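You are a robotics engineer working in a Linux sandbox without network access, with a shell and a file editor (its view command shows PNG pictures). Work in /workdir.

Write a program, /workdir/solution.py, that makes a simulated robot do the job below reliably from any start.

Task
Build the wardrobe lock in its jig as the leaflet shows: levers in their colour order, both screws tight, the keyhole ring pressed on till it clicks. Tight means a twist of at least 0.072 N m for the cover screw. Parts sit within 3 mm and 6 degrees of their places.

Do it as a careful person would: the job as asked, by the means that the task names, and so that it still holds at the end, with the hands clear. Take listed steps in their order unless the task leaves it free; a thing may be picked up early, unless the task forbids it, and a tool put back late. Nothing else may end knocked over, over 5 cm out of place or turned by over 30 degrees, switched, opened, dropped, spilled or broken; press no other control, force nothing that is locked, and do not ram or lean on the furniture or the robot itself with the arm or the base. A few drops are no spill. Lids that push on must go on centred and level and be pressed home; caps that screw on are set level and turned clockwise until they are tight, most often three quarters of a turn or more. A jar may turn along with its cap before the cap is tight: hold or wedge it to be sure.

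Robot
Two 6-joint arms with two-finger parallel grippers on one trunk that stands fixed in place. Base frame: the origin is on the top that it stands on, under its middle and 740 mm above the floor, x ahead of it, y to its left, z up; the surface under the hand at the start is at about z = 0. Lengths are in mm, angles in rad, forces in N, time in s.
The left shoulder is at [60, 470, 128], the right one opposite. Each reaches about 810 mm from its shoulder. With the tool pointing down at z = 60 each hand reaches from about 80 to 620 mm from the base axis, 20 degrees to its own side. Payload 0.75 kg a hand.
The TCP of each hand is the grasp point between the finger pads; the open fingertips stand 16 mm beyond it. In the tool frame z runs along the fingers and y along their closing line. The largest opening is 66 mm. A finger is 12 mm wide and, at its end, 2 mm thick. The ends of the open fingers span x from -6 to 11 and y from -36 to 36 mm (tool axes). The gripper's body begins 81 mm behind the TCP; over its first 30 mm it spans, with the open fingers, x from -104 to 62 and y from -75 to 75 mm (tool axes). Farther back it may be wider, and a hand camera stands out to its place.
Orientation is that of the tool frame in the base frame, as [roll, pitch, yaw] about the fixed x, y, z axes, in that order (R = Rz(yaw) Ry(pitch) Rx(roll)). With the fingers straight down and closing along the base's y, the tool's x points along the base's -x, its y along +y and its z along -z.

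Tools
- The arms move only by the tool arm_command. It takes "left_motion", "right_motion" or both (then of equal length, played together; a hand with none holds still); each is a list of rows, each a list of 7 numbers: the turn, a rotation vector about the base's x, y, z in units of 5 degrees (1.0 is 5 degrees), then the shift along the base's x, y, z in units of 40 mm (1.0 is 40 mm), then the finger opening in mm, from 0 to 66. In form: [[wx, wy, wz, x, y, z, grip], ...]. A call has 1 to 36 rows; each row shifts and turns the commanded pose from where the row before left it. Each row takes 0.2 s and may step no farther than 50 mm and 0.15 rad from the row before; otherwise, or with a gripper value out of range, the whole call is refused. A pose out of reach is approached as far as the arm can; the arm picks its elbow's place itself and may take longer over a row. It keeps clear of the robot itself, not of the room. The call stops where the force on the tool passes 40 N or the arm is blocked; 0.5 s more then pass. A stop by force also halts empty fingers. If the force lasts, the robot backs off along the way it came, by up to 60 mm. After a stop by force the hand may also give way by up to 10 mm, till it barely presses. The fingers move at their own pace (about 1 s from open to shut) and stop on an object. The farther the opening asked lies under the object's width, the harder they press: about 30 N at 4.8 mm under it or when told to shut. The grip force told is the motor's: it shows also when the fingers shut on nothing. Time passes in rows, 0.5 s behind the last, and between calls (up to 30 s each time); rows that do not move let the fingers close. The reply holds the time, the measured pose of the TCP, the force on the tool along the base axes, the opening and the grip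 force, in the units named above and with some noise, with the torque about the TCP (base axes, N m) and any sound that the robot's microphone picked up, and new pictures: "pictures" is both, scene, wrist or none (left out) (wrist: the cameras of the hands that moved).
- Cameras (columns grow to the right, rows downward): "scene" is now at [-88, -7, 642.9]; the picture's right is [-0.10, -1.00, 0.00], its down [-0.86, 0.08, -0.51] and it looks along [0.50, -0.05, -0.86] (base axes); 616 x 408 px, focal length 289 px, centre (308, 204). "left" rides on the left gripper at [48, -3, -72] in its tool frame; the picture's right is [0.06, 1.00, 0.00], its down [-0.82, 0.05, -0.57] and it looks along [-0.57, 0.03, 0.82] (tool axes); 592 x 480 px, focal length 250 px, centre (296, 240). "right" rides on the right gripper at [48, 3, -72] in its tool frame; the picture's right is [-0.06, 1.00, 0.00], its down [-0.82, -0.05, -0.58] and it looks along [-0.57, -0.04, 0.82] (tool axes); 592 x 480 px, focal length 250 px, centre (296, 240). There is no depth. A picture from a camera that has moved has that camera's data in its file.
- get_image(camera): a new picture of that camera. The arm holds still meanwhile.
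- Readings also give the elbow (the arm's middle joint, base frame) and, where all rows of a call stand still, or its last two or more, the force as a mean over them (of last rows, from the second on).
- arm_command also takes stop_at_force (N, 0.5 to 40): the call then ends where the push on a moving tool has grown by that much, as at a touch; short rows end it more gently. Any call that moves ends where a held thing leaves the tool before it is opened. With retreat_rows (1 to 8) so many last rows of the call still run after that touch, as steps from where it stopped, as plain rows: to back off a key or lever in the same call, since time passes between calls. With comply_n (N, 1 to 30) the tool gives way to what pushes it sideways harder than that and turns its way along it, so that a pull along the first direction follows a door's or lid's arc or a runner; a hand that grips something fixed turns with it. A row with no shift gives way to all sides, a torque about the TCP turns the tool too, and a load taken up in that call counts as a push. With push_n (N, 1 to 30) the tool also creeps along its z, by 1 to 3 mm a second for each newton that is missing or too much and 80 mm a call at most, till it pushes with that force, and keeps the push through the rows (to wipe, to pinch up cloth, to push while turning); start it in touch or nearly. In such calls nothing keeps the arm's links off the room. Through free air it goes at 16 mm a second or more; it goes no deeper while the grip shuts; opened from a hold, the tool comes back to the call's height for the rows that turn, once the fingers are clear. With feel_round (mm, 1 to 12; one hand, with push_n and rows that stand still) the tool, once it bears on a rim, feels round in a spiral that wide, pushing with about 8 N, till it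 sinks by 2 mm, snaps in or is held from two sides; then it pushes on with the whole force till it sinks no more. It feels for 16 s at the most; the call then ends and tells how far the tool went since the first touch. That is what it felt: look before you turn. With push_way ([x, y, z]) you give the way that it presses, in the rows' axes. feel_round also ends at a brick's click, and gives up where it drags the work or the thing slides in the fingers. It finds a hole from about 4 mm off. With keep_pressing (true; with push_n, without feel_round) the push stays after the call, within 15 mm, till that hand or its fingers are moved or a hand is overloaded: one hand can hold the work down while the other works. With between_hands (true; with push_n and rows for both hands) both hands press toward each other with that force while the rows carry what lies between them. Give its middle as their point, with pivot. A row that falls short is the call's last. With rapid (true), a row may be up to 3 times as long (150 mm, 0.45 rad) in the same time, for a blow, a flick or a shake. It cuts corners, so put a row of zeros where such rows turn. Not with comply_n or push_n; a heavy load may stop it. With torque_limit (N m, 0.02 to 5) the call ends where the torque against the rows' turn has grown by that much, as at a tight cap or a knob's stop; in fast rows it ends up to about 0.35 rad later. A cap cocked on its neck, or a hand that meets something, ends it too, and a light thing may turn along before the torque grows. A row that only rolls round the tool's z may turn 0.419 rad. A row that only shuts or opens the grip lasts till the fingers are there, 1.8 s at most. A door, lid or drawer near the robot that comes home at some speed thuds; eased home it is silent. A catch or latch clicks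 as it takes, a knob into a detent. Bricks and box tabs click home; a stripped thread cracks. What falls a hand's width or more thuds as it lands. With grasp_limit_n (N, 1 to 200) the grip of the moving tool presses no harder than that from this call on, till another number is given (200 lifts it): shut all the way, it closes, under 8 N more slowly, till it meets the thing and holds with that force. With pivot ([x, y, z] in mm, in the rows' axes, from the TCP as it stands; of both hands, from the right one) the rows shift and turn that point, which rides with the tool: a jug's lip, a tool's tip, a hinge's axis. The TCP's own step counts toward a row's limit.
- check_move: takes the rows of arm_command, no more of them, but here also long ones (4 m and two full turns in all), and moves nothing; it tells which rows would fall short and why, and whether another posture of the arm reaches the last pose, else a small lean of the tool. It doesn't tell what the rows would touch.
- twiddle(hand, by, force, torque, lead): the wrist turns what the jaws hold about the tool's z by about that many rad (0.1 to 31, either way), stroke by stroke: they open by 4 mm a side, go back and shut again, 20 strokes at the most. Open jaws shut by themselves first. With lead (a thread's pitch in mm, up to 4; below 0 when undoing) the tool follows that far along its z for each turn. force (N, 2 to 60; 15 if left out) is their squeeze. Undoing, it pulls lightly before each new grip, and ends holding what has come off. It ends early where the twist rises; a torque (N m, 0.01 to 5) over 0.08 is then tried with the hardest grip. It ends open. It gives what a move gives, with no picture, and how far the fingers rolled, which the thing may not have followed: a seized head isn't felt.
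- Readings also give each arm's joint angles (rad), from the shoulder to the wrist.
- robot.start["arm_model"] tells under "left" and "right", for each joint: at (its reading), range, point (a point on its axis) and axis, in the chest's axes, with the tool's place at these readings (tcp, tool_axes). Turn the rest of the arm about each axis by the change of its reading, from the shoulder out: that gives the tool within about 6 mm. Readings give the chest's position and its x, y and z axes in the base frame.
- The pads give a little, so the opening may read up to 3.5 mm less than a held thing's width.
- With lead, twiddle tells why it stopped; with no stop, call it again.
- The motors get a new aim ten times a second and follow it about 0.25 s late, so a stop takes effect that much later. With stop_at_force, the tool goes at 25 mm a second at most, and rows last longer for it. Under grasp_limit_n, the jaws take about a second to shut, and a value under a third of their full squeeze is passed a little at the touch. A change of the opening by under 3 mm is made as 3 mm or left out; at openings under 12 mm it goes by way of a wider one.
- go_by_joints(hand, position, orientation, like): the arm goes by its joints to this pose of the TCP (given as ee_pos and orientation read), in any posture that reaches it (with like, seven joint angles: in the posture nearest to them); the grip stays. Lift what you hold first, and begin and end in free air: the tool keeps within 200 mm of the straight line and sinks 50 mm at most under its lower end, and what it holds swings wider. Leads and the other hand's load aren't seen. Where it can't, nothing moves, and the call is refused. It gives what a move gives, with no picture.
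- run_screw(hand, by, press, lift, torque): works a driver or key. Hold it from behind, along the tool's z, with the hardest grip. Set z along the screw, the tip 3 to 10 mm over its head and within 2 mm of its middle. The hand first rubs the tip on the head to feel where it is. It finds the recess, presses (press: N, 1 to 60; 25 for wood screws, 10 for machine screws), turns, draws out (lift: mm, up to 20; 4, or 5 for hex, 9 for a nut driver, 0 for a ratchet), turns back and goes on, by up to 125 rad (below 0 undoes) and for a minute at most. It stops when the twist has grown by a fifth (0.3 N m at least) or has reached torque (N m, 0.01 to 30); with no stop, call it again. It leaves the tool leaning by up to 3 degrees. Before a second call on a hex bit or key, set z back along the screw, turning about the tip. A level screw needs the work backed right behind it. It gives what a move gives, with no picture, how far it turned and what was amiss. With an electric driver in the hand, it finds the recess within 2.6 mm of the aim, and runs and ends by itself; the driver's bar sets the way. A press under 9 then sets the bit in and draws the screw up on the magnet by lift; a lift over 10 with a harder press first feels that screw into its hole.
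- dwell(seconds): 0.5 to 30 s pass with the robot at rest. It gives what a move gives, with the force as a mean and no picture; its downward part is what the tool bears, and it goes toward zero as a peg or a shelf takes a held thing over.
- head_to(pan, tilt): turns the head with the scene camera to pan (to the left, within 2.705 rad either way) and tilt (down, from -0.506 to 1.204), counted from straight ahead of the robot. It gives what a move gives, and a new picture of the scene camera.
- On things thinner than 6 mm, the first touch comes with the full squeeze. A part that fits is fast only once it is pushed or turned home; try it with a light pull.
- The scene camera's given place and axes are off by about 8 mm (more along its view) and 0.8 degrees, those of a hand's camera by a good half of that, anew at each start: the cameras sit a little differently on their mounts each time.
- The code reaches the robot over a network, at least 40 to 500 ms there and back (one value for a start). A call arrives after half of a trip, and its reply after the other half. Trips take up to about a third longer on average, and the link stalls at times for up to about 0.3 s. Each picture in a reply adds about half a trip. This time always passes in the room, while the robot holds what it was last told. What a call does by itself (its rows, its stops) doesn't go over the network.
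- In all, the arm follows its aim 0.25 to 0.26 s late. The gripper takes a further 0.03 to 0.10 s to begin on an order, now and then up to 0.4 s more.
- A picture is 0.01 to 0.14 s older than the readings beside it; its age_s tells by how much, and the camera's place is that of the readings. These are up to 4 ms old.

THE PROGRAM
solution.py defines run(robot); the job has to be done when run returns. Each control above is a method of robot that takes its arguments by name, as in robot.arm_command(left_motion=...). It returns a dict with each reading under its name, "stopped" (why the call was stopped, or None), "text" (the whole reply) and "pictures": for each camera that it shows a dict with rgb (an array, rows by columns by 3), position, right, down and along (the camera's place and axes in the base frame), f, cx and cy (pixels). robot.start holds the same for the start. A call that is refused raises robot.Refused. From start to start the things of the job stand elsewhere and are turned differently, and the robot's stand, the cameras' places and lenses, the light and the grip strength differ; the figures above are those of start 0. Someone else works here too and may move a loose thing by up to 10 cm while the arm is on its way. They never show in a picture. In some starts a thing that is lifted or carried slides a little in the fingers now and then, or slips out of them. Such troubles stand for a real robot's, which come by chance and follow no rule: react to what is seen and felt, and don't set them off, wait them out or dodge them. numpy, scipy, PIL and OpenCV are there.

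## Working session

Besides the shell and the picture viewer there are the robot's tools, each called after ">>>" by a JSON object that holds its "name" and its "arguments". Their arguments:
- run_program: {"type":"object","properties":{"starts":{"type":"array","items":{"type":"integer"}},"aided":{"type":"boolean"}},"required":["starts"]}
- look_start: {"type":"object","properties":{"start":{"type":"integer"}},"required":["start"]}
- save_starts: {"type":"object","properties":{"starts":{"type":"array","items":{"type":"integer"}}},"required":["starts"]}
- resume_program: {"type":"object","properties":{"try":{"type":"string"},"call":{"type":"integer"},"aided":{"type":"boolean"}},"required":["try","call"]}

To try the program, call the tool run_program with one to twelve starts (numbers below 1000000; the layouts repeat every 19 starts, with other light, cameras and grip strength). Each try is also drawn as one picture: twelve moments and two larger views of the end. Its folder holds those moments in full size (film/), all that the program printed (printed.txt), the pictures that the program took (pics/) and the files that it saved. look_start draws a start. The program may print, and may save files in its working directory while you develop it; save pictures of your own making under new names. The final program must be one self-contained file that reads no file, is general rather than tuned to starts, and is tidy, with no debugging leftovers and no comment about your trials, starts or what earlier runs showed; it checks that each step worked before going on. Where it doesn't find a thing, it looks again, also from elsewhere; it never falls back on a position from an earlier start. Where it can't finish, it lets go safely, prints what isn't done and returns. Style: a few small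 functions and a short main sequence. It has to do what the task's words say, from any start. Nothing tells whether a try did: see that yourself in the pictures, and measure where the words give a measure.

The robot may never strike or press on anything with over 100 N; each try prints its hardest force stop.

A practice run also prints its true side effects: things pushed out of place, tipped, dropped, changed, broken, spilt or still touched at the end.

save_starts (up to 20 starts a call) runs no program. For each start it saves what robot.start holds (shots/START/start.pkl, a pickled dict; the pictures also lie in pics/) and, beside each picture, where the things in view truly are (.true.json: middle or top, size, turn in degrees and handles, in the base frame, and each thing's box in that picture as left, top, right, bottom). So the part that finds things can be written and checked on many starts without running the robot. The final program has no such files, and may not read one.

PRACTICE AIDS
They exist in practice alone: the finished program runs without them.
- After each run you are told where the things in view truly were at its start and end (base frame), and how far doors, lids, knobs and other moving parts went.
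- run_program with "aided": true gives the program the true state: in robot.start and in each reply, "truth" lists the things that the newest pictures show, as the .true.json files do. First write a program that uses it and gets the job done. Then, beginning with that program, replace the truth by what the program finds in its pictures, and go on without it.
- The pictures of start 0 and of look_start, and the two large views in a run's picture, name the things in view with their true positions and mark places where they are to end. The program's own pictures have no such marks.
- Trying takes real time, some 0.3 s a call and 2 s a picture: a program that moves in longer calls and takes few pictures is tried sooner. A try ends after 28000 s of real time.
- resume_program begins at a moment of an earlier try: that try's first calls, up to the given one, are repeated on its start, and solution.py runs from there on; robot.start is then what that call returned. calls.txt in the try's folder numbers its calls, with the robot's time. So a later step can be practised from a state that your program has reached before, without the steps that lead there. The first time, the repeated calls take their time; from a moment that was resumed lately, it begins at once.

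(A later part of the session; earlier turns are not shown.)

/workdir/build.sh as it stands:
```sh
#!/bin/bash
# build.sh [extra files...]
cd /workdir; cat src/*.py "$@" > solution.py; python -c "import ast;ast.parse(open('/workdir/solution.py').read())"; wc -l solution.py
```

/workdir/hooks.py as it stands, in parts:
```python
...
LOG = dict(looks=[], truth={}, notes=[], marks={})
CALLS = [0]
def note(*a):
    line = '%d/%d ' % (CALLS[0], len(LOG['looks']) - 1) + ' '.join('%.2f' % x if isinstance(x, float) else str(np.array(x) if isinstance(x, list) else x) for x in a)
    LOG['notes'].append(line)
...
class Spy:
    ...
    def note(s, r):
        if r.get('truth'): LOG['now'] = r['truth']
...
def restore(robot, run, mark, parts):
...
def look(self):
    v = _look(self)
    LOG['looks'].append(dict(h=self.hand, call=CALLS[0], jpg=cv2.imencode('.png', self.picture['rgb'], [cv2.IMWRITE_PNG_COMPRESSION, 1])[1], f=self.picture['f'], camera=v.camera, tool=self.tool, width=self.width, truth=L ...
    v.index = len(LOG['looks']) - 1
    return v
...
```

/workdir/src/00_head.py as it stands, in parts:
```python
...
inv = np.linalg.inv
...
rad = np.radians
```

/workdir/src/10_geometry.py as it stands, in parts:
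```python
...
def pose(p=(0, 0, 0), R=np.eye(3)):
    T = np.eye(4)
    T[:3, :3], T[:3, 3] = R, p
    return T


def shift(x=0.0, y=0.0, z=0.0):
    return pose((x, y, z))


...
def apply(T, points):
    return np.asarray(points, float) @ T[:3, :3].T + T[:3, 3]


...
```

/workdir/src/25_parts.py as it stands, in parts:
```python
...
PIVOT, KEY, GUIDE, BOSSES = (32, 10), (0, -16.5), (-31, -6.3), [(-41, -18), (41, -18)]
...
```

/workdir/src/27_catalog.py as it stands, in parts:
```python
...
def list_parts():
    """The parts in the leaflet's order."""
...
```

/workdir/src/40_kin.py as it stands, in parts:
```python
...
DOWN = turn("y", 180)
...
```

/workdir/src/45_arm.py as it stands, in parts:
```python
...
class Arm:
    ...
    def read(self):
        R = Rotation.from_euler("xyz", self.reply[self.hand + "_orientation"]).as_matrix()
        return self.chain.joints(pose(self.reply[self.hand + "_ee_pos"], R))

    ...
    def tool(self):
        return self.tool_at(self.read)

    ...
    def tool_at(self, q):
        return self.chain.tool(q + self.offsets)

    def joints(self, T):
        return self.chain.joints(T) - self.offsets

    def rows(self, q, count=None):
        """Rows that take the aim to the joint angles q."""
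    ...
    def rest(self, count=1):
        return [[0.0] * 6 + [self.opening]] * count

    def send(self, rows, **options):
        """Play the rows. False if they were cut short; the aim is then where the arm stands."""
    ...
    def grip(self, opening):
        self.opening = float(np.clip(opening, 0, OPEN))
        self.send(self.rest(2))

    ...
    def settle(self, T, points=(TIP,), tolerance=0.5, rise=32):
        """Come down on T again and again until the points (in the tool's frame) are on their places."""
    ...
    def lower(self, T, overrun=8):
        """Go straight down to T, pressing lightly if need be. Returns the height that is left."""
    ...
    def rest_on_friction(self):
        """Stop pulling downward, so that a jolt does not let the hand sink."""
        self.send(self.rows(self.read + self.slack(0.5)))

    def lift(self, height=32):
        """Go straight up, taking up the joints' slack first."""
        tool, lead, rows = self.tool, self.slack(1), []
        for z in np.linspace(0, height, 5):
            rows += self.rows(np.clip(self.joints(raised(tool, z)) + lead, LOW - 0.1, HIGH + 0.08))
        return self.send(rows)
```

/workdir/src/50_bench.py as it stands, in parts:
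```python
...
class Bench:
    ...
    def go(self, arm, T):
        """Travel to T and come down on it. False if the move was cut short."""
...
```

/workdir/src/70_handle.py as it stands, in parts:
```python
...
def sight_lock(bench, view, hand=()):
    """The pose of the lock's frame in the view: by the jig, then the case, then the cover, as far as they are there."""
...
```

View /workdir/v/a.png

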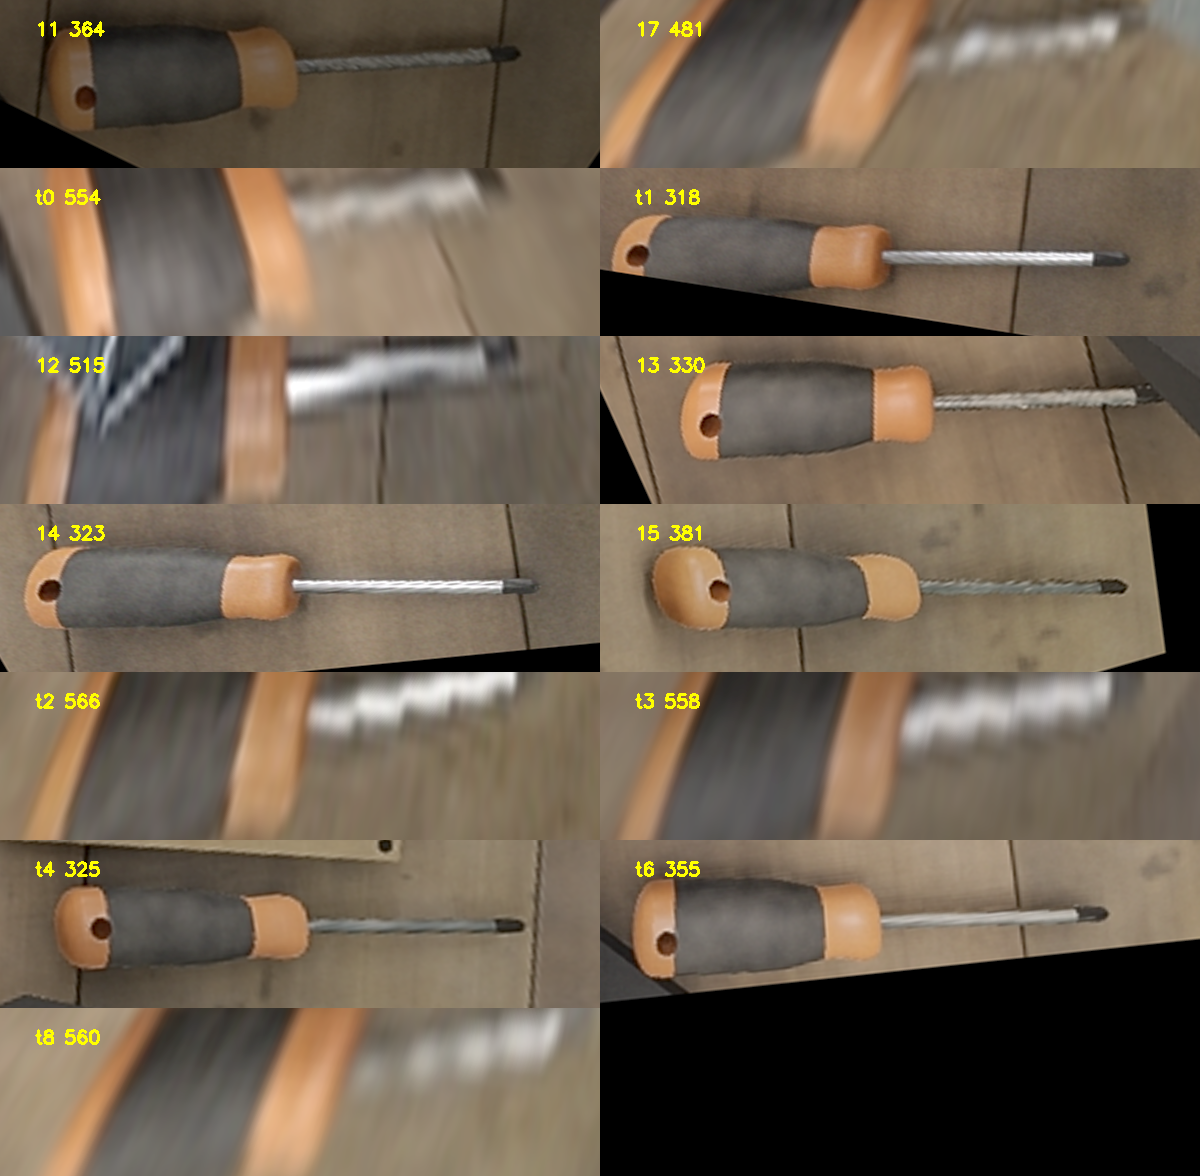

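```bash
cd /workdir && cat > exp.py <<'EOF'


def run(robot):
    parts = list_parts()
    bench = restore(robot, '023_start4', 'lined', parts); LOG['bench'] = bench; CALLS[0] = 575
    arm = bench.arms[1]; arm.aim = arm.read; arm.opening = 18
    note(arm.chain.upper, arm.chain.fore, arm.chain.hand, str(np.round(LOG['start']['arm_model']['right']['range'], 2).tolist()))
    axis = bench.jig @ shift(*BOSSES[0], 0)
    def at(z): return axis @ shift(z=z + 16) @ DOWN
    def where(tag): note(tag, 'pos %.2f %.2f %.2f' % tuple(apply(inv(axis) @ arm.tool, (0, 0, 16))), 'aim', apply(inv(axis) @ arm.tool_at(arm.aim), (0, 0, 16)), arm.width, arm.reply['left_contact_force'], arm.reply['time_s'], (arm.reply['stopped'] or '')[30:60])
    view = arm.look()
    jig, lock = sight_lock(bench, view)
    axis = lock @ shift(*BOSSES[0], 0)
    for shut in (False, True):
        arm.grip(18); arm.lift(20); bench.go(arm, at(40))
        arm.settle(at(37), [(0, 0, 16)], 0.5); arm.lower(at(24)); arm.rest_on_friction()
        if shut: arm.grip(0)
        where('start'); base = arm.tool_at(arm.aim)
        for d in (4, 8, 12, 16, 20, 25, 30, 35, 40) if shut else (2, 4, 6, 8):
            ok = arm.send(arm.rows(arm.joints(pose(axis[:3, 0] * d) @ base), 1) + arm.rest(2)); where('pull %d' % d)
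            if not ok: break
            if shut and d in (12, 20): arm.send(arm.rest(10)); where('  wait')
    arm.grip(18); arm.lift(20); arm.look(); where('end')
EOF
./build.sh exp.py hooks.py
```

```text
1346 solution.py
```

>>> {"name": "resume_program", "arguments": {"try": "025_start4", "call": 575, "aided": true}}

```text
start 4: the program ran to its end; ended at 1596 s after 33 calls; force stops 0; side effects: none; picture: runs/030_start4/film.png
truly, at the start (base frame, mm): lock case middle [90.0, -142.0, 21.0], turned 14.0 degrees; lock bolt middle [227.0, -188.0, 21.0], turned -83.0 degrees; guide sleeve middle [73.0, 222.0, 9.0], turned 141.0 degrees; key barrel middle [276.0, -42.0, 14.0], turned 150.0 degrees; red lock lever middle [301.0, 308.0, 23.0], turned -90.0 degrees; white lock lever middle [182.0, 208.0, 23.0], turned -90.0 degrees; blue lock lever middle [240.0, 308.0, 23.0], turned -90.0 degrees; purple lock lever middle [301.0, 223.0, 23.0], turned -92.0 degrees; green lock lever middle [182.0, 302.0, 23.0], turned -86.0 degrees; black lock lever middle [241.0, 208.0, 23.0], turned -90.0 degrees; lock cover middle [338.0, -190.0, 23.0], turned -90.0 degrees; cover screw middle [360.0, 75.0, 4.0], turned -166.0 degrees; cover screw middle [282.0, 120.0, 4.0], turned -22.0 degrees; keyhole ring middle [280.0, 11.0, 4.0], turned -79.0 degrees; lock leaflet middle [503.0, 42.0, 133.0], turned -86.0 degrees; cross screwdriver middle [336.0, -294.0, 15.0], turned 3.0 degrees
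truly, at the end (base frame, mm): lock case middle [203.0, 20.0, 27.0], turned -90.0 degrees; lock bolt middle [212.0, 33.0, 24.0], turned -90.0 degrees; key barrel middle [186.0, 21.0, 29.0], turned 102.0 degrees; lock cover middle [203.0, 20.0, 34.0], turned -90.0 degrees; cover screw middle [185.0, 62.0, 33.0], turned 113.0 degrees; keyhole ring middle [280.0, 11.0, 4.0], turned -79.0 degrees; cross screwdriver middle [336.0, -294.0, 15.0], turned 3.0 degrees; lock leaflet middle [503.0, 42.0, 133.0], turned -86.0 degrees
cpu 1 looks 12 calls 608
```

```bash
cd /workdir && R=$(ls runs | tail -1); grep -v '!!\|settle' runs/$R/notes.txt | cut -c1-200
```

```text
575/9 305.93 299.97 199.81 [[-3.05, 3.05], [-1.82, 1.22], [0.0, 0.0], [0.03, 3.11], [-3.05, 3.05], [-1.83, 2.2], [-3.05, 3.05]]
583/10 start pos -0.38 0.06 24.00 aim [ 2.8  0.8 32.5] 17.90 [-0.1  2.6 -0.9] 1551.70 
584/10 pull 2 pos 0.02 -0.05 24.40 aim [ 4.8  0.8 32.5] 17.90 [1.1 0.7 1.1] 1553.10 
585/10 pull 4 pos 0.75 0.24 24.81 aim [ 6.8  0.8 32.5] 17.90 [-2.1 10.1 -1.5] 1554.50 
586/10 pull 6 pos 4.91 1.04 28.27 aim [ 8.8  0.8 32.5] 17.90 [-3.7 12.7 -1. ] 1555.90 
587/10 pull 8 pos 6.73 1.29 28.78 aim [10.8  0.8 32.5] 17.90 [-3.  14.1 -0.9] 1557.30 
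597/10 start pos 0.26 -0.30 24.79 aim [ 3.1  0.9 33.1] 7.70 [-1.5  6.9 -0.7] 1577.50 
598/10 pull 4 pos 1.28 0.19 26.47 aim [ 7.1  0.9 33.1] 7.70 [-4.5 16.1 -1. ] 1578.90 
599/10 pull 8 pos 1.10 0.82 25.34 aim [11.1  0.9 33.1] 7.40 [-5.9 22.5 -2. ] 1580.30 
600/10 pull 12 pos 1.13 1.03 25.30 aim [15.1  0.9 33.1] 7.40 [-8.1 30.2  0.8] 1581.70 
601/10   wait pos 1.10 0.94 25.20 aim [15.1  0.9 33.1] 7.40 [-7.6 30.2  0.7] 1584.50 
602/10 pull 16 pos 5.52 1.01 25.41 aim [19.1  0.9 33.1] 7.40 [-7.9 30.4  1.8] 1585.90 
603/10 pull 20 pos 9.38 0.88 25.12 aim [23.1  0.9 33.1] 7.40 [-7.6 31.2  2.4] 1587.40 
604/10   wait pos 9.48 0.87 25.12 aim [23.1  0.9 33.1] 7.40 [-7.2 31.   3.1] 1590.20 
605/10 pull 25 pos 23.08 1.80 28.68 aim [23.1  1.8 28.7] 0.00 [-1.3  2.2 -2.1] 1591.80 the held thing left the tool; 
608/11 end pos 24.84 2.52 51.15 aim [27.9  3.  66.5] 18.00 [ 0.3  0.4 -8.9] 1595.20 
```

```bash
cd /workdir && cat > exp.py <<'EOF'


def run(robot):
    parts = list_parts()
    bench = restore(robot, '023_start4', 'lined', parts); LOG['bench'] = bench; CALLS[0] = 575
    arm = bench.arms[1]; arm.aim = arm.read; arm.opening = 18
    axis = bench.jig @ shift(*BOSSES[0], 0)
    s = arm.chain.sense
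    def at(z, roll=2.7):
        q = arm.joints(axis @ shift(z=z + 16) @ DOWN); q[5] = roll
        return arm.tool_at(q)
    def yaw():
        y = {t['name']: t['yaw'] for t in LOG['now'] if t['centre'][2] > 20}
        return '%d' % (y.get('cover screw', 0) - y.get('lock case', -90) - 90)
    def roll(by, step=0.135, **k):
        n = int(np.ceil(abs(by) / step)); z = arm.chain.tool(arm.aim)[:3, 2]
        arm.aim = arm.aim + [0, 0, 0, 0, 0, by * s]
        return arm.send([[*(z * by / n / rad(5)).tolist(), 0, 0, 0, arm.opening]] * n, **k)
    view = arm.look()
    jig, lock = sight_lock(bench, view)
    axis = lock @ shift(*BOSSES[0], 0)
    def regrip(r=2.7, limit=200):
        arm.grip(18); arm.lift(20); bench.go(arm, at(40, r))
        arm.settle(at(37, r), [(0, 0, 16)], 0.5); arm.lower(at(23.3, r)); arm.opening = 0; arm.send(arm.rest(6), grasp_limit_n=limit)
    def trace(n, tag):
        out = []
        for k in range(n):
            roll(rad(2), **({'pictures': 'wrist'} if k % 3 == 2 else {})); out.append('%.0f' % (1000 * (arm.read[5] - arm.aim[5])) + ('(%s)' % yaw() if k % 3 == 2 else ''))
        note(tag, ' '.join(out))
    regrip(); roll(4.0, pictures='wrist'); note('run in', yaw())
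    regrip(); trace(33, 'seat')
    arm.grip(18); roll(-rad(66)); trace(18, 'air')
    regrip(1.0); roll(-1.6, 0.4, pictures='wrist'); note('undone', yaw())
    for limit in (22, 26, 200):
        for k in range(3):
            regrip(2.7, limit); out = []
            for j in range(3):
                ok = roll(1.0, pictures='wrist'); out.append(yaw())
                if not ok: break
            note('limit', limit, arm.reply['left_grasp_force'], ' '.join(out), apply(inv(axis) @ arm.tool, (0, 0, 16)), arm.width)
    arm.grip(18); arm.lift(20); arm.look(); note(yaw())
EOF
./build.sh exp.py hooks.py
```

```text
1364 solution.py
```

>>> {"name": "resume_program", "arguments": {"try": "025_start4", "call": 575, "aided": true}}

```text
start 4: the program ran to its end; ended at 1933 s after 183 calls; force stops 0; side effects: none; picture: runs/031_start4/film.png
truly, at the start (base frame, mm): lock case middle [90.0, -142.0, 21.0], turned 14.0 degrees; lock bolt middle [227.0, -188.0, 21.0], turned -83.0 degrees; guide sleeve middle [73.0, 222.0, 9.0], turned 141.0 degrees; key barrel middle [276.0, -42.0, 14.0], turned 150.0 degrees; red lock lever middle [301.0, 308.0, 23.0], turned -90.0 degrees; white lock lever middle [182.0, 208.0, 23.0], turned -90.0 degrees; blue lock lever middle [240.0, 308.0, 23.0], turned -90.0 degrees; purple lock lever middle [301.0, 223.0, 23.0], turned -92.0 degrees; green lock lever middle [182.0, 302.0, 23.0], turned -86.0 degrees; black lock lever middle [241.0, 208.0, 23.0], turned -90.0 degrees; lock cover middle [338.0, -190.0, 23.0], turned -90.0 degrees; cover screw middle [360.0, 75.0, 4.0], turned -166.0 degrees; cover screw middle [282.0, 120.0, 4.0], turned -22.0 degrees; keyhole ring middle [280.0, 11.0, 4.0],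 turned -79.0 degrees; lock leaflet middle [503.0, 42.0, 133.0], turned -86.0 degrees; cross screwdriver middle [336.0, -294.0, 15.0], turned 3.0 degrees
truly, at the end (base frame, mm): lock case middle [203.0, 20.0, 27.0], turned -90.0 degrees; lock bolt middle [213.0, 33.0, 24.0], turned -90.0 degrees; key barrel middle [186.0, 20.0, 29.0], turned 102.0 degrees; lock cover middle [202.0, 20.0, 34.0], turned -90.0 degrees; cover screw middle [185.0, 61.0, 32.0], turned -132.0 degrees; cross screwdriver middle [336.0, -294.0, 15.0], turned 3.0 degrees; lock leaflet middle [503.0, 42.0, 133.0], turned -86.0 degrees
cpu 3 looks 12 calls 758
```

```bash
cd /workdir && R=$(ls runs | tail -1); grep -v '!!\|settle' runs/$R/notes.txt | cut -c1-300
```

```text
587/10 run in -76
629/10 seat 4 4 6(-83) 5 6 6(-89) 4 2 4(-95) 6 5 8(-101) 6 7 4(-107) 4 5 8(-113) 10 10 8(-119) 6 7 7(-122) 12 10 11(-124) 4 7 4(-124) 6 5 5(-125)
649/10 air 10 10 13(-125) 6 9 5(-125) 9 7 7(-125) 5 4 4(-125) 4 6 7(-125) 2 1 5(-125)
658/10 undone -34
668/10 limit 22 20.30 -90 -118 -119 [-2.8 -0.3 23.8] 8.00
680/10 limit 22 2.00 -124 0 [ 0.4 -6.6 23.6] 0.00
690/10 limit 22 20.30 -124 -124 -124 [-0.6 -0.3 23.8] 8.20
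701/10 limit 26 25.20 -125 -124 -125 [-0.5  0.9 23.9] 8.00
710/10 limit 26 26.30 -125 -125 -126 [ 0.8  1.2 23.8] 8.00
722/10 limit 26 26.60 -126 -126 -127 [-1.2  1.  23.5] 8.00
734/10 limit 200 32.80 -128 -128 -129 [-0.3  0.3 23.8] 7.90
744/10 limit 200 32.90 -129 -129 -129 [-1.1  0.7 23.8] 7.90
755/10 limit 200 32.70 -131 -131 -131 [-1.4  0.4 23.8] 7.90
758/11 -132
```

```bash
cd /workdir && ls && wc -l src/*.py && cat build.sh && cat src/00_head.py src/10_geometry.py src/20_shape.py
```

```text
arm0.py
arm1.py
base0.py
build.sh
dev.py
ds.py
dump.py
exp.py
fit_bolt.py
fit_case.py
fit_finger.py
fit_lever.py
fit_screw.py
gt.pkl
gt.py
hooks.py
kin0.py
last.sh
mont.py
pics
runs
shots
solution.py
src
start0
t.py
t2.py
tints.pkl
tplan.py
up.py
v
   19 src/00_head.py
   47 src/10_geometry.py
  112 src/20_shape.py
   63 src/25_parts.py
   63 src/27_catalog.py
  154 src/30_view.py
   43 src/32_search.py
   56 src/35_fingers.py
   59 src/40_kin.py
  132 src/45_arm.py
  102 src/50_bench.py
  113 src/55_calibrate.py
  107 src/60_find.py
   65 src/65_plan.py
  125 src/70_handle.py
 1260 total
#!/bin/bash
# build.sh [extra files...]
cd /workdir; cat src/*.py "$@" > solution.py; python -c "import ast;ast.parse(open('/workdir/solution.py').read())"; wc -l solution.py
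"""Builds the six-lever wardrobe lock in its jig.

Every part is found by fitting its edges to the hand cameras' pictures. The jig is the
world's reference: seeing it calibrates each arm, and every part is steered onto its
seat by measuring the held part and the jig in the same picture.
Lengths are in mm. Poses are 4x4 matrices.
"""
from dataclasses import dataclass
from functools import cached_property
from types import SimpleNamespace

import cv2
import numpy as np
from scipy.optimize import least_squares
from scipy.spatial.transform import Rotation

inv = np.linalg.inv
norm = np.linalg.norm
rad = np.radians


# ---------------------------------------------------------------- poses

def pose(p=(0, 0, 0), R=np.eye(3)):
    T = np.eye(4)
    T[:3, :3], T[:3, 3] = R, p
    return T


def shift(x=0.0, y=0.0, z=0.0):
    return pose((x, y, z))


def turn(axis, degrees):
    """Turn about 'x', 'y', 'z' or a unit vector."""
    axis = np.eye(3)["xyz".index(axis)] if isinstance(axis, str) else np.asarray(axis)
    return pose(R=cv2.Rodrigues(axis * rad(degrees))[0])


def from_twist(x):
    return pose(x[:3], cv2.Rodrigues(np.array(x[3:], float))[0])


def to_twist(T):
    return np.r_[T[:3, 3], Rotation.from_matrix(T[:3, :3]).as_rotvec()]


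def apply(T, points):
    return np.asarray(points, float) @ T[:3, :3].T + T[:3, 3]


def unit(v):
    return v / np.maximum(norm(v, axis=-1, keepdims=True), 1e-9)


def yaw_of(T):
    return np.degrees(np.arctan2(T[1, 0], T[0, 0]))


def tilt_of(T):
    return np.degrees(np.arccos(np.clip(T[2, 2], -1, 1)))


def spread(xy, z, tilt, yaw):
    """Standard deviations of a pose, from mm and degrees."""
    return np.array([xy, xy, z, rad(tilt), rad(tilt), rad(yaw)])


# ---------------------------------------------------------------- shapes

def arc(x, y, r, a0=0, a1=360):
    a = rad(np.linspace(a0, a1, int(abs(a1 - a0) / 22.5) + 1))
    return [(x + r * c, y + r * s) for c, s in zip(np.cos(a), np.sin(a))]


def box(x0, x1, y0, y1, r=0):
    if not r:
        return [(x0, y0), (x1, y0), (x1, y1), (x0, y1)]
    return (arc(x1 - r, y0 + r, r, -90, 0) + arc(x1 - r, y1 - r, r, 0, 90)
            + arc(x0 + r, y1 - r, r, 90, 180) + arc(x0 + r, y0 + r, r, 180, 270))


def loop(outline, z):
    return [(x, y, z) for x, y in list(outline) + [outline[0]]]


def sample_line(line, step):
    """Points along a polyline, with their tangents."""
    line = np.array(line, float)
    legs = np.diff(line, axis=0)
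    ends = np.cumsum(norm(legs, axis=1))
    count = max(1, int(ends[-1] / step + 0.37))
    at = (np.arange(count) + 0.47) * ends[-1] / count
    leg = np.searchsorted(ends, at)
    along = unit(legs)[leg]
    return line[leg + 1] - along * (ends[leg] - at)[:, None], along


class Shape:
    """A rigid thing's edges, and its solid as a height field to tell what it hides.

    slabs: (z0, z1, outline, *holes). lathes: (x, y, bore, [(radius, z), ...]) from the foot
    up. lines: further edges as polylines. Foot edges are left out unless feet is set.
    """
    CELL = 0.25

    def __init__(self, slabs=(), lathes=(), lines=(), step=1.5, feet=True):
        self.slabs, self.lathes, self.step = slabs, lathes, step
        lines = list(lines)
        for z0, z1, *outlines in slabs:
            lines += [loop(o, z) for o in outlines for z in ((z0, z1) if feet else (z1,))]
        samples = [sample_line(line, step) for line in lines]
        for x, y, bore, profile in lathes:
            for r, z in [profile[0], profile[-1]] + [(bore, profile[-1][1])] * bool(bore):
                a = np.linspace(0, 2 * np.pi, int(r * 3.1) + 6, endpoint=False)
                c, s, o = np.cos(a), np.sin(a), np.zeros_like(a)
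                samples.append((np.c_[x + r * c, y + r * s, z + o], np.c_[-s, c, o]))
        self.points, self.tangents = (np.vstack(part) for part in zip(*samples))

    def edges(self, eye):
        """Edge points and tangents seen from eye, with the outlines of the round parts."""
        samples = [(self.points, self.tangents)]
        for x, y, _, profile in self.lathes:
            to_eye = eye[:2] - (x, y)
            for (r0, z0), (r1, z1) in zip(profile, profile[1:]):
                if z1 - z0 < 1.4:
                    continue
                cosine = (r0 + (r1 - r0) * (eye[2] - z0) / (z1 - z0)) / max(norm(to_eye), 1e-6)
                for side in (-1, 1) if abs(cosine) < 0.9 else ():
                    a = np.arctan2(to_eye[1], to_eye[0]) + side * np.arccos(cosine)
                    ends = [(x + r * np.cos(a), y + r * np.sin(a), z) for r, z in ((r0, z0), (r1, z1))]
                    samples.append(sample_line(ends, min(self.step, 1.5)))
        return (np.vstack(part) for part in zip(*samples))

    @cached_property
    def solid(self):
        corners = [self.points] + [[(x + k * r, y + k * r, z) for r, z in profile for k in (-1, 1)]
                                   for x, y, _, profile in self.lathes]
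        low, high = np.vstack(corners).min(0) - 1, np.vstack(corners).max(0) + 1
        size = ((high - low)[1::-1] / self.CELL).astype(int) + 2
        top, bottom = np.full(size, -1e3, "f4"), np.full(size, 1e3, "f4")
        slabs = list(self.slabs)
        for x, y, bore, profile in self.lathes:
            for (r0, z0), (r1, z1) in zip(profile, profile[1:]):
                slabs.append((z0, z1, arc(x, y, min(r0, r1)), *[arc(x, y, bore)] * bool(bore)))
        for z0, z1, *outlines in slabs:
            mask = np.zeros(size, "u1")
            cv2.fillPoly(mask, [np.int32(np.round((np.array(o) - low[:2]) / self.CELL)) for o in outlines], 1)
            mask = (cv2.erode(mask, np.ones((3, 3))) > 0) & (z1 > z0)
            top[mask], bottom[mask] = np.maximum(top[mask], z1), np.minimum(bottom[mask], z0)
        return low, high, top, bottom

    @cached_property
    def roof(self):
        return cv2.dilate(self.solid[2], cv2.getStructuringElement(cv2.MORPH_ELLIPSE, (9, 9)))

    def depth(self, points):
        """How far the deepest of the points (in this shape's frame) lies under the solid's top."""
        cell = ((points[:, :2] - self.solid[0][:2]) / self.CELL + 0.5).astype(int)
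        inside = ((cell >= 0) & (cell < self.roof.shape[::-1])).all(1)
        return np.max(self.roof[cell[inside, 1], cell[inside, 0]] - points[inside, 2], initial=-1e3)

    def hides(self, points, eye):
        """Which of the points (in this shape's frame) the solid hides from eye."""
        low, high, top, bottom = self.solid
        ray = eye - points
        ray[np.abs(ray) < 1e-9] = 1e-9
        a, b = (low - points) / ray, (high - points) / ray
        near = np.minimum(a, b).max(1).clip(0, 1)
        far = np.maximum(a, b).min(1).clip(0, 1)
        hidden = np.zeros(len(points), bool)
        crossing = far > near
        t = near[crossing, None] + (far - near)[crossing, None] * np.linspace(0.02, 1, 40) ** 1.5
        p = points[crossing, None] + ray[crossing, None] * t[..., None]
        cell = ((p[..., :2] - low[:2]) / self.CELL + 0.5).astype(int)
        i, j = cell[..., 1], cell[..., 0]
        hidden[crossing] = ((p[..., 2] < top[i, j] - 0.1) & (p[..., 2] > bottom[i, j] + 0.1)).any(1)
        return hidden
```

```bash
cd /workdir && cat src/25_parts.py src/27_catalog.py src/30_view.py
```

```text
# ---------------------------------------------------------------- the parts
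# The lock's frame has its origin under the middle of the case and x toward the levers' pivot.

PIVOT, KEY, GUIDE, BOSSES = (32, 10), (0, -16.5), (-31, -6.3), [(-41, -18), (41, -18)]
FLOOR, RIM, LEAF = 3.0, 21.0, 2.4


def pin(x, y, r, tip, z0, z1, taper=3.0):
    return x, y, 0, [(r, z0), (r, z1 - taper), (tip, z1)]


def uprights(outline, z0, z1):
    return [[(x, y, z0), (x, y, z1)] for x, y in outline]


def jig_shape():
    pins = [(36, 33.3), (-36, 33.3), (36, -33.3), (-36, -33.3), (-56.4, -13.95), (56.4, -12.1)]
    mark = [(-88.9, 9.95), (-67.7, 0.45), (-67.7, 19.45)]
    return Shape([(-10.5, -0.8, box(-89.8, 89.8, -51.3, 51.3))], [pin(x, y, 3.8, 2.15, 0, 9.7, 8.3) for x, y in pins],
                 [loop(mark, 0.25), loop(arc(-78, -40, 7.7), 0.9), loop(arc(78, 40, 7.7), 0.9)], 2.5, False)


def case_shape():
    inner = [(-49, 26), (49, 26), (49, -26), (-49, -26), (-49, -0.3)]
    wall = ([(-52, -0.3)] + arc(-48.7, -25.7, 3.3, 180, 270) + arc(48.7, -25.7, 3.3, -90, 0)
            + arc(48.7, 25.7, 3.3, 0, 90) + arc(-48.7, 25.7, 3.3, 90, 180)
            + [(-52, 20.6), (-49, 20.6)] + inner)
    posts = [pin(*PIVOT, 2.9, 2.1, FLOOR, 29), pin(*KEY, 2.9, 2.1, FLOOR, 17.5), pin(*GUIDE, 2.4, 1.5, FLOOR, 17.5)]
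    bosses = [(x, y, 2.1, [(5.1, FLOOR), (5.1, RIM)]) for x, y in BOSSES]
    lines = [loop(box(-52, 52, -29, 29, 3.3), 0.6), [(x, y, FLOOR) for x, y in inner]]
    return Shape([(0, RIM, wall)], posts + bosses, lines, 2, False)


def bolt_shape():
    plate = [(-26.8, -10), (6.5, -10), (6.5, -5), (15.8, -5), (15.8, -10), (55, -10), (55, 10), (-26.8, 10)]
    head, stump = box(-55, -26.8, -9.8, 9.8), box(-0.4, 2.7, -0.5, 2.5)
    return Shape([(0, 2, plate, box(38, 47.7, -3.15, 3.15)), (0, 15.7, head), (2, 17, stump)],
                 lines=uprights(head, 0, 15.7) + uprights(stump, 2, 17))


def lever_shape(belly):
    """A lever with its origin in the pivot hole. Its belly and its gate go with its colour."""
    gate = belly - 15.6
    outline = (arc(0, 0, 9, -85, 85) + [(-21.6, 11)] + arc(-52, 8, 3, 90, 180) + arc(-52, -8, 3, 180, 270)
               + [(-45, -11), (-37, -belly), (-27, -belly), (-17.5, -10.2)])
    window = [(-46.7, -3.75), (-36.8, -3.75), (-36.8, gate - 1), (-32.8, gate - 1), (-32.8, -5), (-25.9, -5),
              (-25.9, 6.3), (-32.8, 6.3), (-32.8, gate + 1), (-36.8, gate + 1), (-36.8, 4.65), (-46.7, 4.65)]
    return Shape([(0, LEAF, outline, window, arc(0, 0, 3.3))], (), [[(-20.9, -10, LEAF), (-20.9, 10, LEAF)]], 1.2, False)


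def cover_shape():
    holes = [arc(*PIVOT, 3.3), arc(*KEY, 6.25)] + [arc(x, y, 2.5) for x, y in BOSSES]
    return Shape([(0, 2, box(-52, 52, -29, 29, 3.4), *holes)], feet=False)


JIG, CASE, BOLT, COVER = jig_shape(), case_shape(), bolt_shape(), cover_shape()
BARREL = Shape(lathes=[(0, 0, 3.05, [(5.9, 0), (5.9, 26.7), (5.1, 28)])], lines=[loop(arc(0, 0, 5.9), 26.7)])
SLEEVE = Shape(lathes=[(0, 0, 2.6, [(5.35, 0), (5.35, 17)])])
RING = Shape(lathes=[(0, 0, 6.1, [(10.9, 0), (10.9, 6.8), (9.9, 8)])], lines=[loop(arc(0, 0, 10.9), 6.8), loop(arc(0, 0, 6.1), 0)])
SCREW = Shape(lathes=[(0, 0, 0, [(1.4, 0), (2.05, 0.6), (2.05, 9.6), (4.15, 9.6), (4.15, 12.8), (3.1, 14)])],
              lines=[loop(arc(0, 0, 4.15), z) for z in (9.6, 12.8)], step=1)


@dataclass(eq=False)
class Part:
    """What the program knows of a part. Points are in the part's own frame."""
    name: str
    shape: Shape
    seat: np.ndarray  # its pose in the lock
    entry: float  # how far above its seat it first meets the lock
    keys: list  # the points that have to be lined up
    grip: tuple  # the point between the pads
    depth: float  # how far the fingertips reach past that point
    width: float
    paint: tuple  # its tint against that of wood
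    patch: list  # points that show the paint
    size: tuple  # the length and breadth of the painted patch
    levels: tuple  # heights at which it may rest
    rests: tuple = (np.eye(4),)  # the ways it may lie
    leans: tuple = ()  # further tilts that it may have
    round: bool = False
    play: float = 0.4  # how well it has to be lined up
    plain: float = 0.58  # the least belief in a fit that shows the part plainly

    @property
    def middle(self):
        return np.mean(self.patch, 0)


STEEL, BRASS = (-0.35, -0.07, 0.25), (0.33, 0.35, 0.3)
LEVERS = [("red", 16, (0.35, -0.75, -0.17)), ("white", 13, (-0.34, -0.08, 0.55)), ("blue", 18, (-0.91, -0.19, -0.1)),
          ("purple", 14, (-0.54, -0.76, -0.05)), ("green", 17, (-0.39, 0.58, -0.15)), ("black", 15, (-0.34, -0.13, -0.4))]


def dots(xs, ys, z):
    return [(x, y, z) for x in xs for y in ys]


def list_parts():
    """The parts in the leaflet's order."""
    propped = [turn("x", a) @ turn("y", b) for a in (-7, 0, 7) for b in (-7, 0, 7)]
    rolled = [turn("x", a) for a in (-45, -33, -20, 0, 20, 33, 45)]
    parts = [
        Part("case", CASE, np.eye(4), 9.7, dots((-25, 25), [0], 0), (0, 0, 15), 6, 58,
             STEEL, dots(range(-30, 31, 15), (-9, 0, 14), FLOOR), (104, 58), (0, 10), leans=propped, play=0.8),
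        Part("bolt", BOLT, shift(-11, 10, FLOOR), 26, [(-41, 0, 0), (15, 0, 0)], (-50, 0, 10), 4, 19.6,
             STEEL, dots((-15, 10, 22, 32), (-2, 6), 2) + dots((-48, -36), (-5, 5), 15.7), (110, 20), (0, 12, 22), leans=propped),
        Part("key barrel", BARREL, shift(*KEY, FLOOR), 14.5, [(0, 0, 0)], (0, 0, 22), 4.5, 12,
             BRASS, loop(arc(0, 0, 4.2), 28), (12, 12), (0, 10), round=True, plain=0.48),
        Part("guide sleeve", SLEEVE, shift(*GUIDE, FLOOR), 14.5, [(0, 0, 0)], (0, 0, 13.5), 3.5, 10.7,
             (-0.26, -0.07, -0.5), loop(arc(0, 0, 4), 17), (11, 11), (0, 10), round=True)]
    for i, (colour, belly, paint) in enumerate(LEVERS):
        z = FLOOR + LEAF * (i + 1)
        parts.append(Part(colour + " lever", lever_shape(belly), shift(*PIVOT, z), 29 - z, [(0, 0, 0)], (-5, 0, 1.2), 3, 19,
                          paint, dots([-51], (-6, 0, 6), 2) + dots((-44, -36, -28), (-8, 8.3), 2), (34, 24), (0, 12, 22), leans=rolled))
    parts.append(Part("cover", COVER, shift(z=RIM), 10, [(*KEY, 0), (*PIVOT, 0)], (0, 0, 1), 3, 58,
                      STEEL, dots((-40, -20, 0, 20, 42), (-5, 3, 20), 2), (104, 58), (0, 12, 22), leans=propped))
    for side, boss in zip(("first", "second"), BOSSES):
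        parts.append(Part(side + " screw", SCREW, shift(*boss, RIM - 2), 4, [(0, 0, 0)], (0, 0, 11.5), 2.5, 8.6,
                          (-0.27, -0.03, 0.1), [(0, 0, z) for z in (3, 5, 7, 10, 11, 12)], (14, 7), (0, 10),
                          rests=[shift(z=1.9) @ turn("y", 75)], round=True, plain=0.45))
    parts.append(Part("keyhole ring", RING, shift(*KEY, RIM + 2), 8, [(0, 0, 0)], (0, 0, 4.5), 3, 22,
                      BRASS, loop(arc(0, 0, 8), 8), (22, 22), (0, 10), round=True, plain=0.52))
    return parts


# ---------------------------------------------------------------- pictures and edge fits

class View:
    """A picture with the pose of its camera and a mask of the pixels that the fingers leave free."""

    def __init__(self, picture, camera=None):
        self.rgb, self.f = picture["rgb"], picture["f"]
        self.centre = np.array([picture["cx"], picture["cy"]]) - 0.5
        axes = np.array([picture["right"], picture["down"], picture["along"]]).T
        self.camera = pose(picture["position"], axes) if camera is None else camera
        self.free = np.ones(self.rgb.shape[:2], "u1")
        image = cv2.GaussianBlur(self.rgb.astype("f4"), (0, 0), 0.7)
        self.level = np.median(image[:200:3, ::3])
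        self.log = np.log(image + 0.5 * self.level + 2)
        grain = norm(np.diff(self.log[:200:2], axis=1), axis=2)
        self.faint = max(0.03, 3.5 * np.median(grain))
        self.fields = {}

    @property
    def eye(self):
        return self.camera[:3, 3]

    @cached_property
    def tint(self):
        """Each pixel's warmth (red over blue), greenness and brightness, as logarithms."""
        r, g, b = np.moveaxis(np.log(cv2.GaussianBlur(self.rgb.astype("f4"), (0, 0), 0.8) + 0.06 * self.level + 1), 2, 0)
        return np.dstack([r - b, 2 * g - r - b, (r + g + b) / 3]).astype("f4")

    @cached_property
    def contrast(self):
        """The tint less that of the bare wood nearby."""
        warmth, green, _ = np.moveaxis(self.tint, 2, 0)
        wood = ((warmth - 0.12) / 0.2).clip(0, 1) ** 2 * (np.abs(green - 0.08) < 0.11) * self.free
        sums = np.dstack([self.tint * wood[..., None], wood]).astype("f4")
        sums = cv2.blur(sums, (51, 51)) + 0.15 * sums.mean((0, 1)) + 1e-6
        return self.tint - sums[..., :3] / sums[..., 3:]

    def likeness(self, paint, points):
        """How well the picture has the paint's contrast at the points, from 0 to 1."""
        pixels, hue = self.project(points), np.array(paint[:2])
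        contrast = self.sample(self.contrast, pixels)
        if norm(hue) > 0.45:  # a strong colour may be stronger still
            contrast[..., :2] /= np.maximum(1, contrast[..., :2] @ hue / (hue @ hue))[..., None]
        off = (contrast - paint) / np.r_[0.06 + 0.33 * np.abs(hue), 0.38]
        return np.exp(-0.5 * (off ** 2).sum(-1)) * self.sample(self.free, pixels, cv2.INTER_NEAREST)

    def project(self, points):
        p = apply(inv(self.camera), points)
        return self.f * p[..., :2] / np.maximum(p[..., 2:], 1) + self.centre

    def on_plane(self, pixel, z):
        ray = self.camera[:3, :3] @ np.r_[(pixel - self.centre) / self.f, 1]
        return self.eye + ray * (z - self.eye[2]) / min(ray[2], -0.05)

    def sample(self, image, pixels, how=cv2.INTER_LINEAR):
        return cv2.remap(image, pixels.astype("f4"), None, how)

    def sees(self, points):
        pixels = self.project(points).reshape(1, -1, 2)
        inside = ((pixels > 3) & (pixels < np.array(self.free.shape[::-1]) - 4)).all(2)
        return (inside & (self.sample(self.free, pixels, cv2.INTER_NEAREST) > 0))[0]

    def edge_field(self, slack):
        """For eight directions: how sure it is that such an edge passes near each pixel."""
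        if slack not in self.fields:
            dx, dy = (cv2.Sobel(self.log, cv2.CV_32F, 1 - k, k) / 8 for k in (0, 1))
            xx, yy, xy = (dx * dx).sum(2), (dy * dy).sum(2), (dx * dy).sum(2)
            power, way = xx + yy, 0.5 * np.arctan2(2 * xy, xx - yy)
            ridge = power > 0.4 * cv2.dilate(power, np.ones((3, 3)))
            strength = ridge * power / (power + (1.5 * self.faint) ** 2)
            near = cv2.getStructuringElement(cv2.MORPH_ELLIPSE, (2 * int(slack) + 1,) * 2)
            layers = []
            for k in range(8):
                layer = cv2.dilate(strength * np.cos(way - k * np.pi / 8).astype("f4") ** 8, near)
                layer = cv2.GaussianBlur(layer, (0, 0), 0.5 * slack)
                layer -= 0.5 * cv2.blur(layer, (25, 25))
                layer[self.free == 0] = layer[:, [0, -1]] = layer[[0, -1]] = 0.2
                layers.append(layer)
            self.fields[slack] = np.array(layers)
        return self.fields[slack]

    def find_edges(self, pixels, normals, reach):
        """Offset of the likeliest edge along each normal, and its strength from 0 to 1."""
        s = np.arange(-np.ceil(2 * reach) - 1, np.ceil(2 * reach) + 1.1, 0.5)
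        line = pixels[:, None] + normals[:, None] * s[:, None]
        across = normals[:, None, ::-1] * (1, -1)
        profile = sum(self.sample(self.log, line + k * across) for k in (-1, 0, 1)) / 3
        slope = norm(profile[:, 2:] - profile[:, :-2], axis=2)
        before, here, after = slope[:, :-2], slope[:, 1:-1], slope[:, 2:]
        strength = (here >= before) * (here > after) * here ** 2 / (here ** 2 + self.faint ** 2)
        liking = strength * here ** 0.3 * np.exp(-0.5 * (s[2:-2] / reach) ** 2)
        best = np.arange(len(pixels)), liking.argmax(1)
        bend = np.minimum(before[best] + after[best] - 2 * here[best], -1e-6)
        offset = s[2:-2][best[1]] + np.clip(0.25 * (before[best] - after[best]) / bend, -0.3, 0.3)
        return offset, strength[best]


def visible_edges(view, shape, T, others=(), cropped=True):
    """The shape's edge points and tangents that the view shows, in the shape's frame."""
    eye = apply(inv(T), view.eye)
    points, tangents = shape.edges(eye)
    keep = norm(np.cross(tangents, unit(points - eye)), axis=1) > 0.25
    if cropped:
        keep &= view.sees(apply(T, points))
    for other, place in [(shape, T), *others]:
        if keep.any():
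            keep[keep] = ~other.hides(apply(inv(place) @ T, points[keep]), apply(inv(place), view.eye))
    return points[keep], tangents[keep]


def edge_terms(view, points, tangents, T, reach):
    """Pixel offsets to the edges found, their strengths, and their slopes to a twist of T."""
    seen = inv(view.camera) @ T
    p = apply(seen, points)
    pixels = view.f * p[:, :2] / p[:, 2:] + view.centre
    t = tangents @ seen[:3, :3].T
    normals = unit(t[:, :2] - p[:, :2] / p[:, 2:] * t[:, 2:])[:, ::-1] * (1, -1)
    offset, strength = view.find_edges(pixels, normals, reach)
    slope = np.c_[normals, -(normals * p[:, :2]).sum(1) / p[:, 2]] * view.f / p[:, 2:] @ seen[:3, :3]
    return offset, strength, np.c_[slope, np.cross(points, slope)]


class Fit:
    """A fitted pose T, with the share of its edges that were found (score), their number and
    the information matrix about a twist of T."""

    def __init__(self, T, score=0.0, count=0, information=np.zeros((6, 6))):
        self.T, self.score, self.count, self.information = T, score, count, information
        self.merit = score * count / (count + 10)


def fit_edges(views, shape, T, sigma, others=(), reaches=(4, 3, 2, 1.5, 1, 1, 0.7, 0.7), about=None):
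    """Fit the shape's pose from the guess T, which is good to sigma in the frame about."""
    frame = np.eye(4) if about is None else inv(T) @ about
    R, lever = frame[:3, :3], np.cross(np.eye(3), frame[:3, 3])
    to_frame = np.block([[R.T, -R.T @ lever], [np.zeros((3, 3)), R.T]]) / np.array(sigma)[:, None]
    prior, guess = to_frame.T @ to_frame, T
    for i, reach in enumerate(reaches):
        if i % 3 == 0:
            shown = [(view, *visible_edges(view, shape, T, others)) for view in views]
        terms = [edge_terms(*seen, T, reach) for seen in shown if len(seen[1])]
        if not terms:
            return Fit(guess)
        offset, strength, slope = (np.concatenate(part) for part in zip(*terms))
        step, away = np.zeros(6), to_twist(inv(guess) @ T)
        for _ in range(3):
            weight = strength / (1 + ((offset - slope @ step) / (0.6 * reach)) ** 2) ** 2 / max(1, reach) ** 2
            information = slope.T * weight @ slope
            step = np.linalg.solve(information + prior, slope.T @ (weight * offset) - prior @ away)
        T = T @ from_twist(step)
    score = np.mean(strength * np.exp(-0.5 * ((offset - slope @ step) / 0.7) ** 2))
    return Fit(T, score, len(offset), information)
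```

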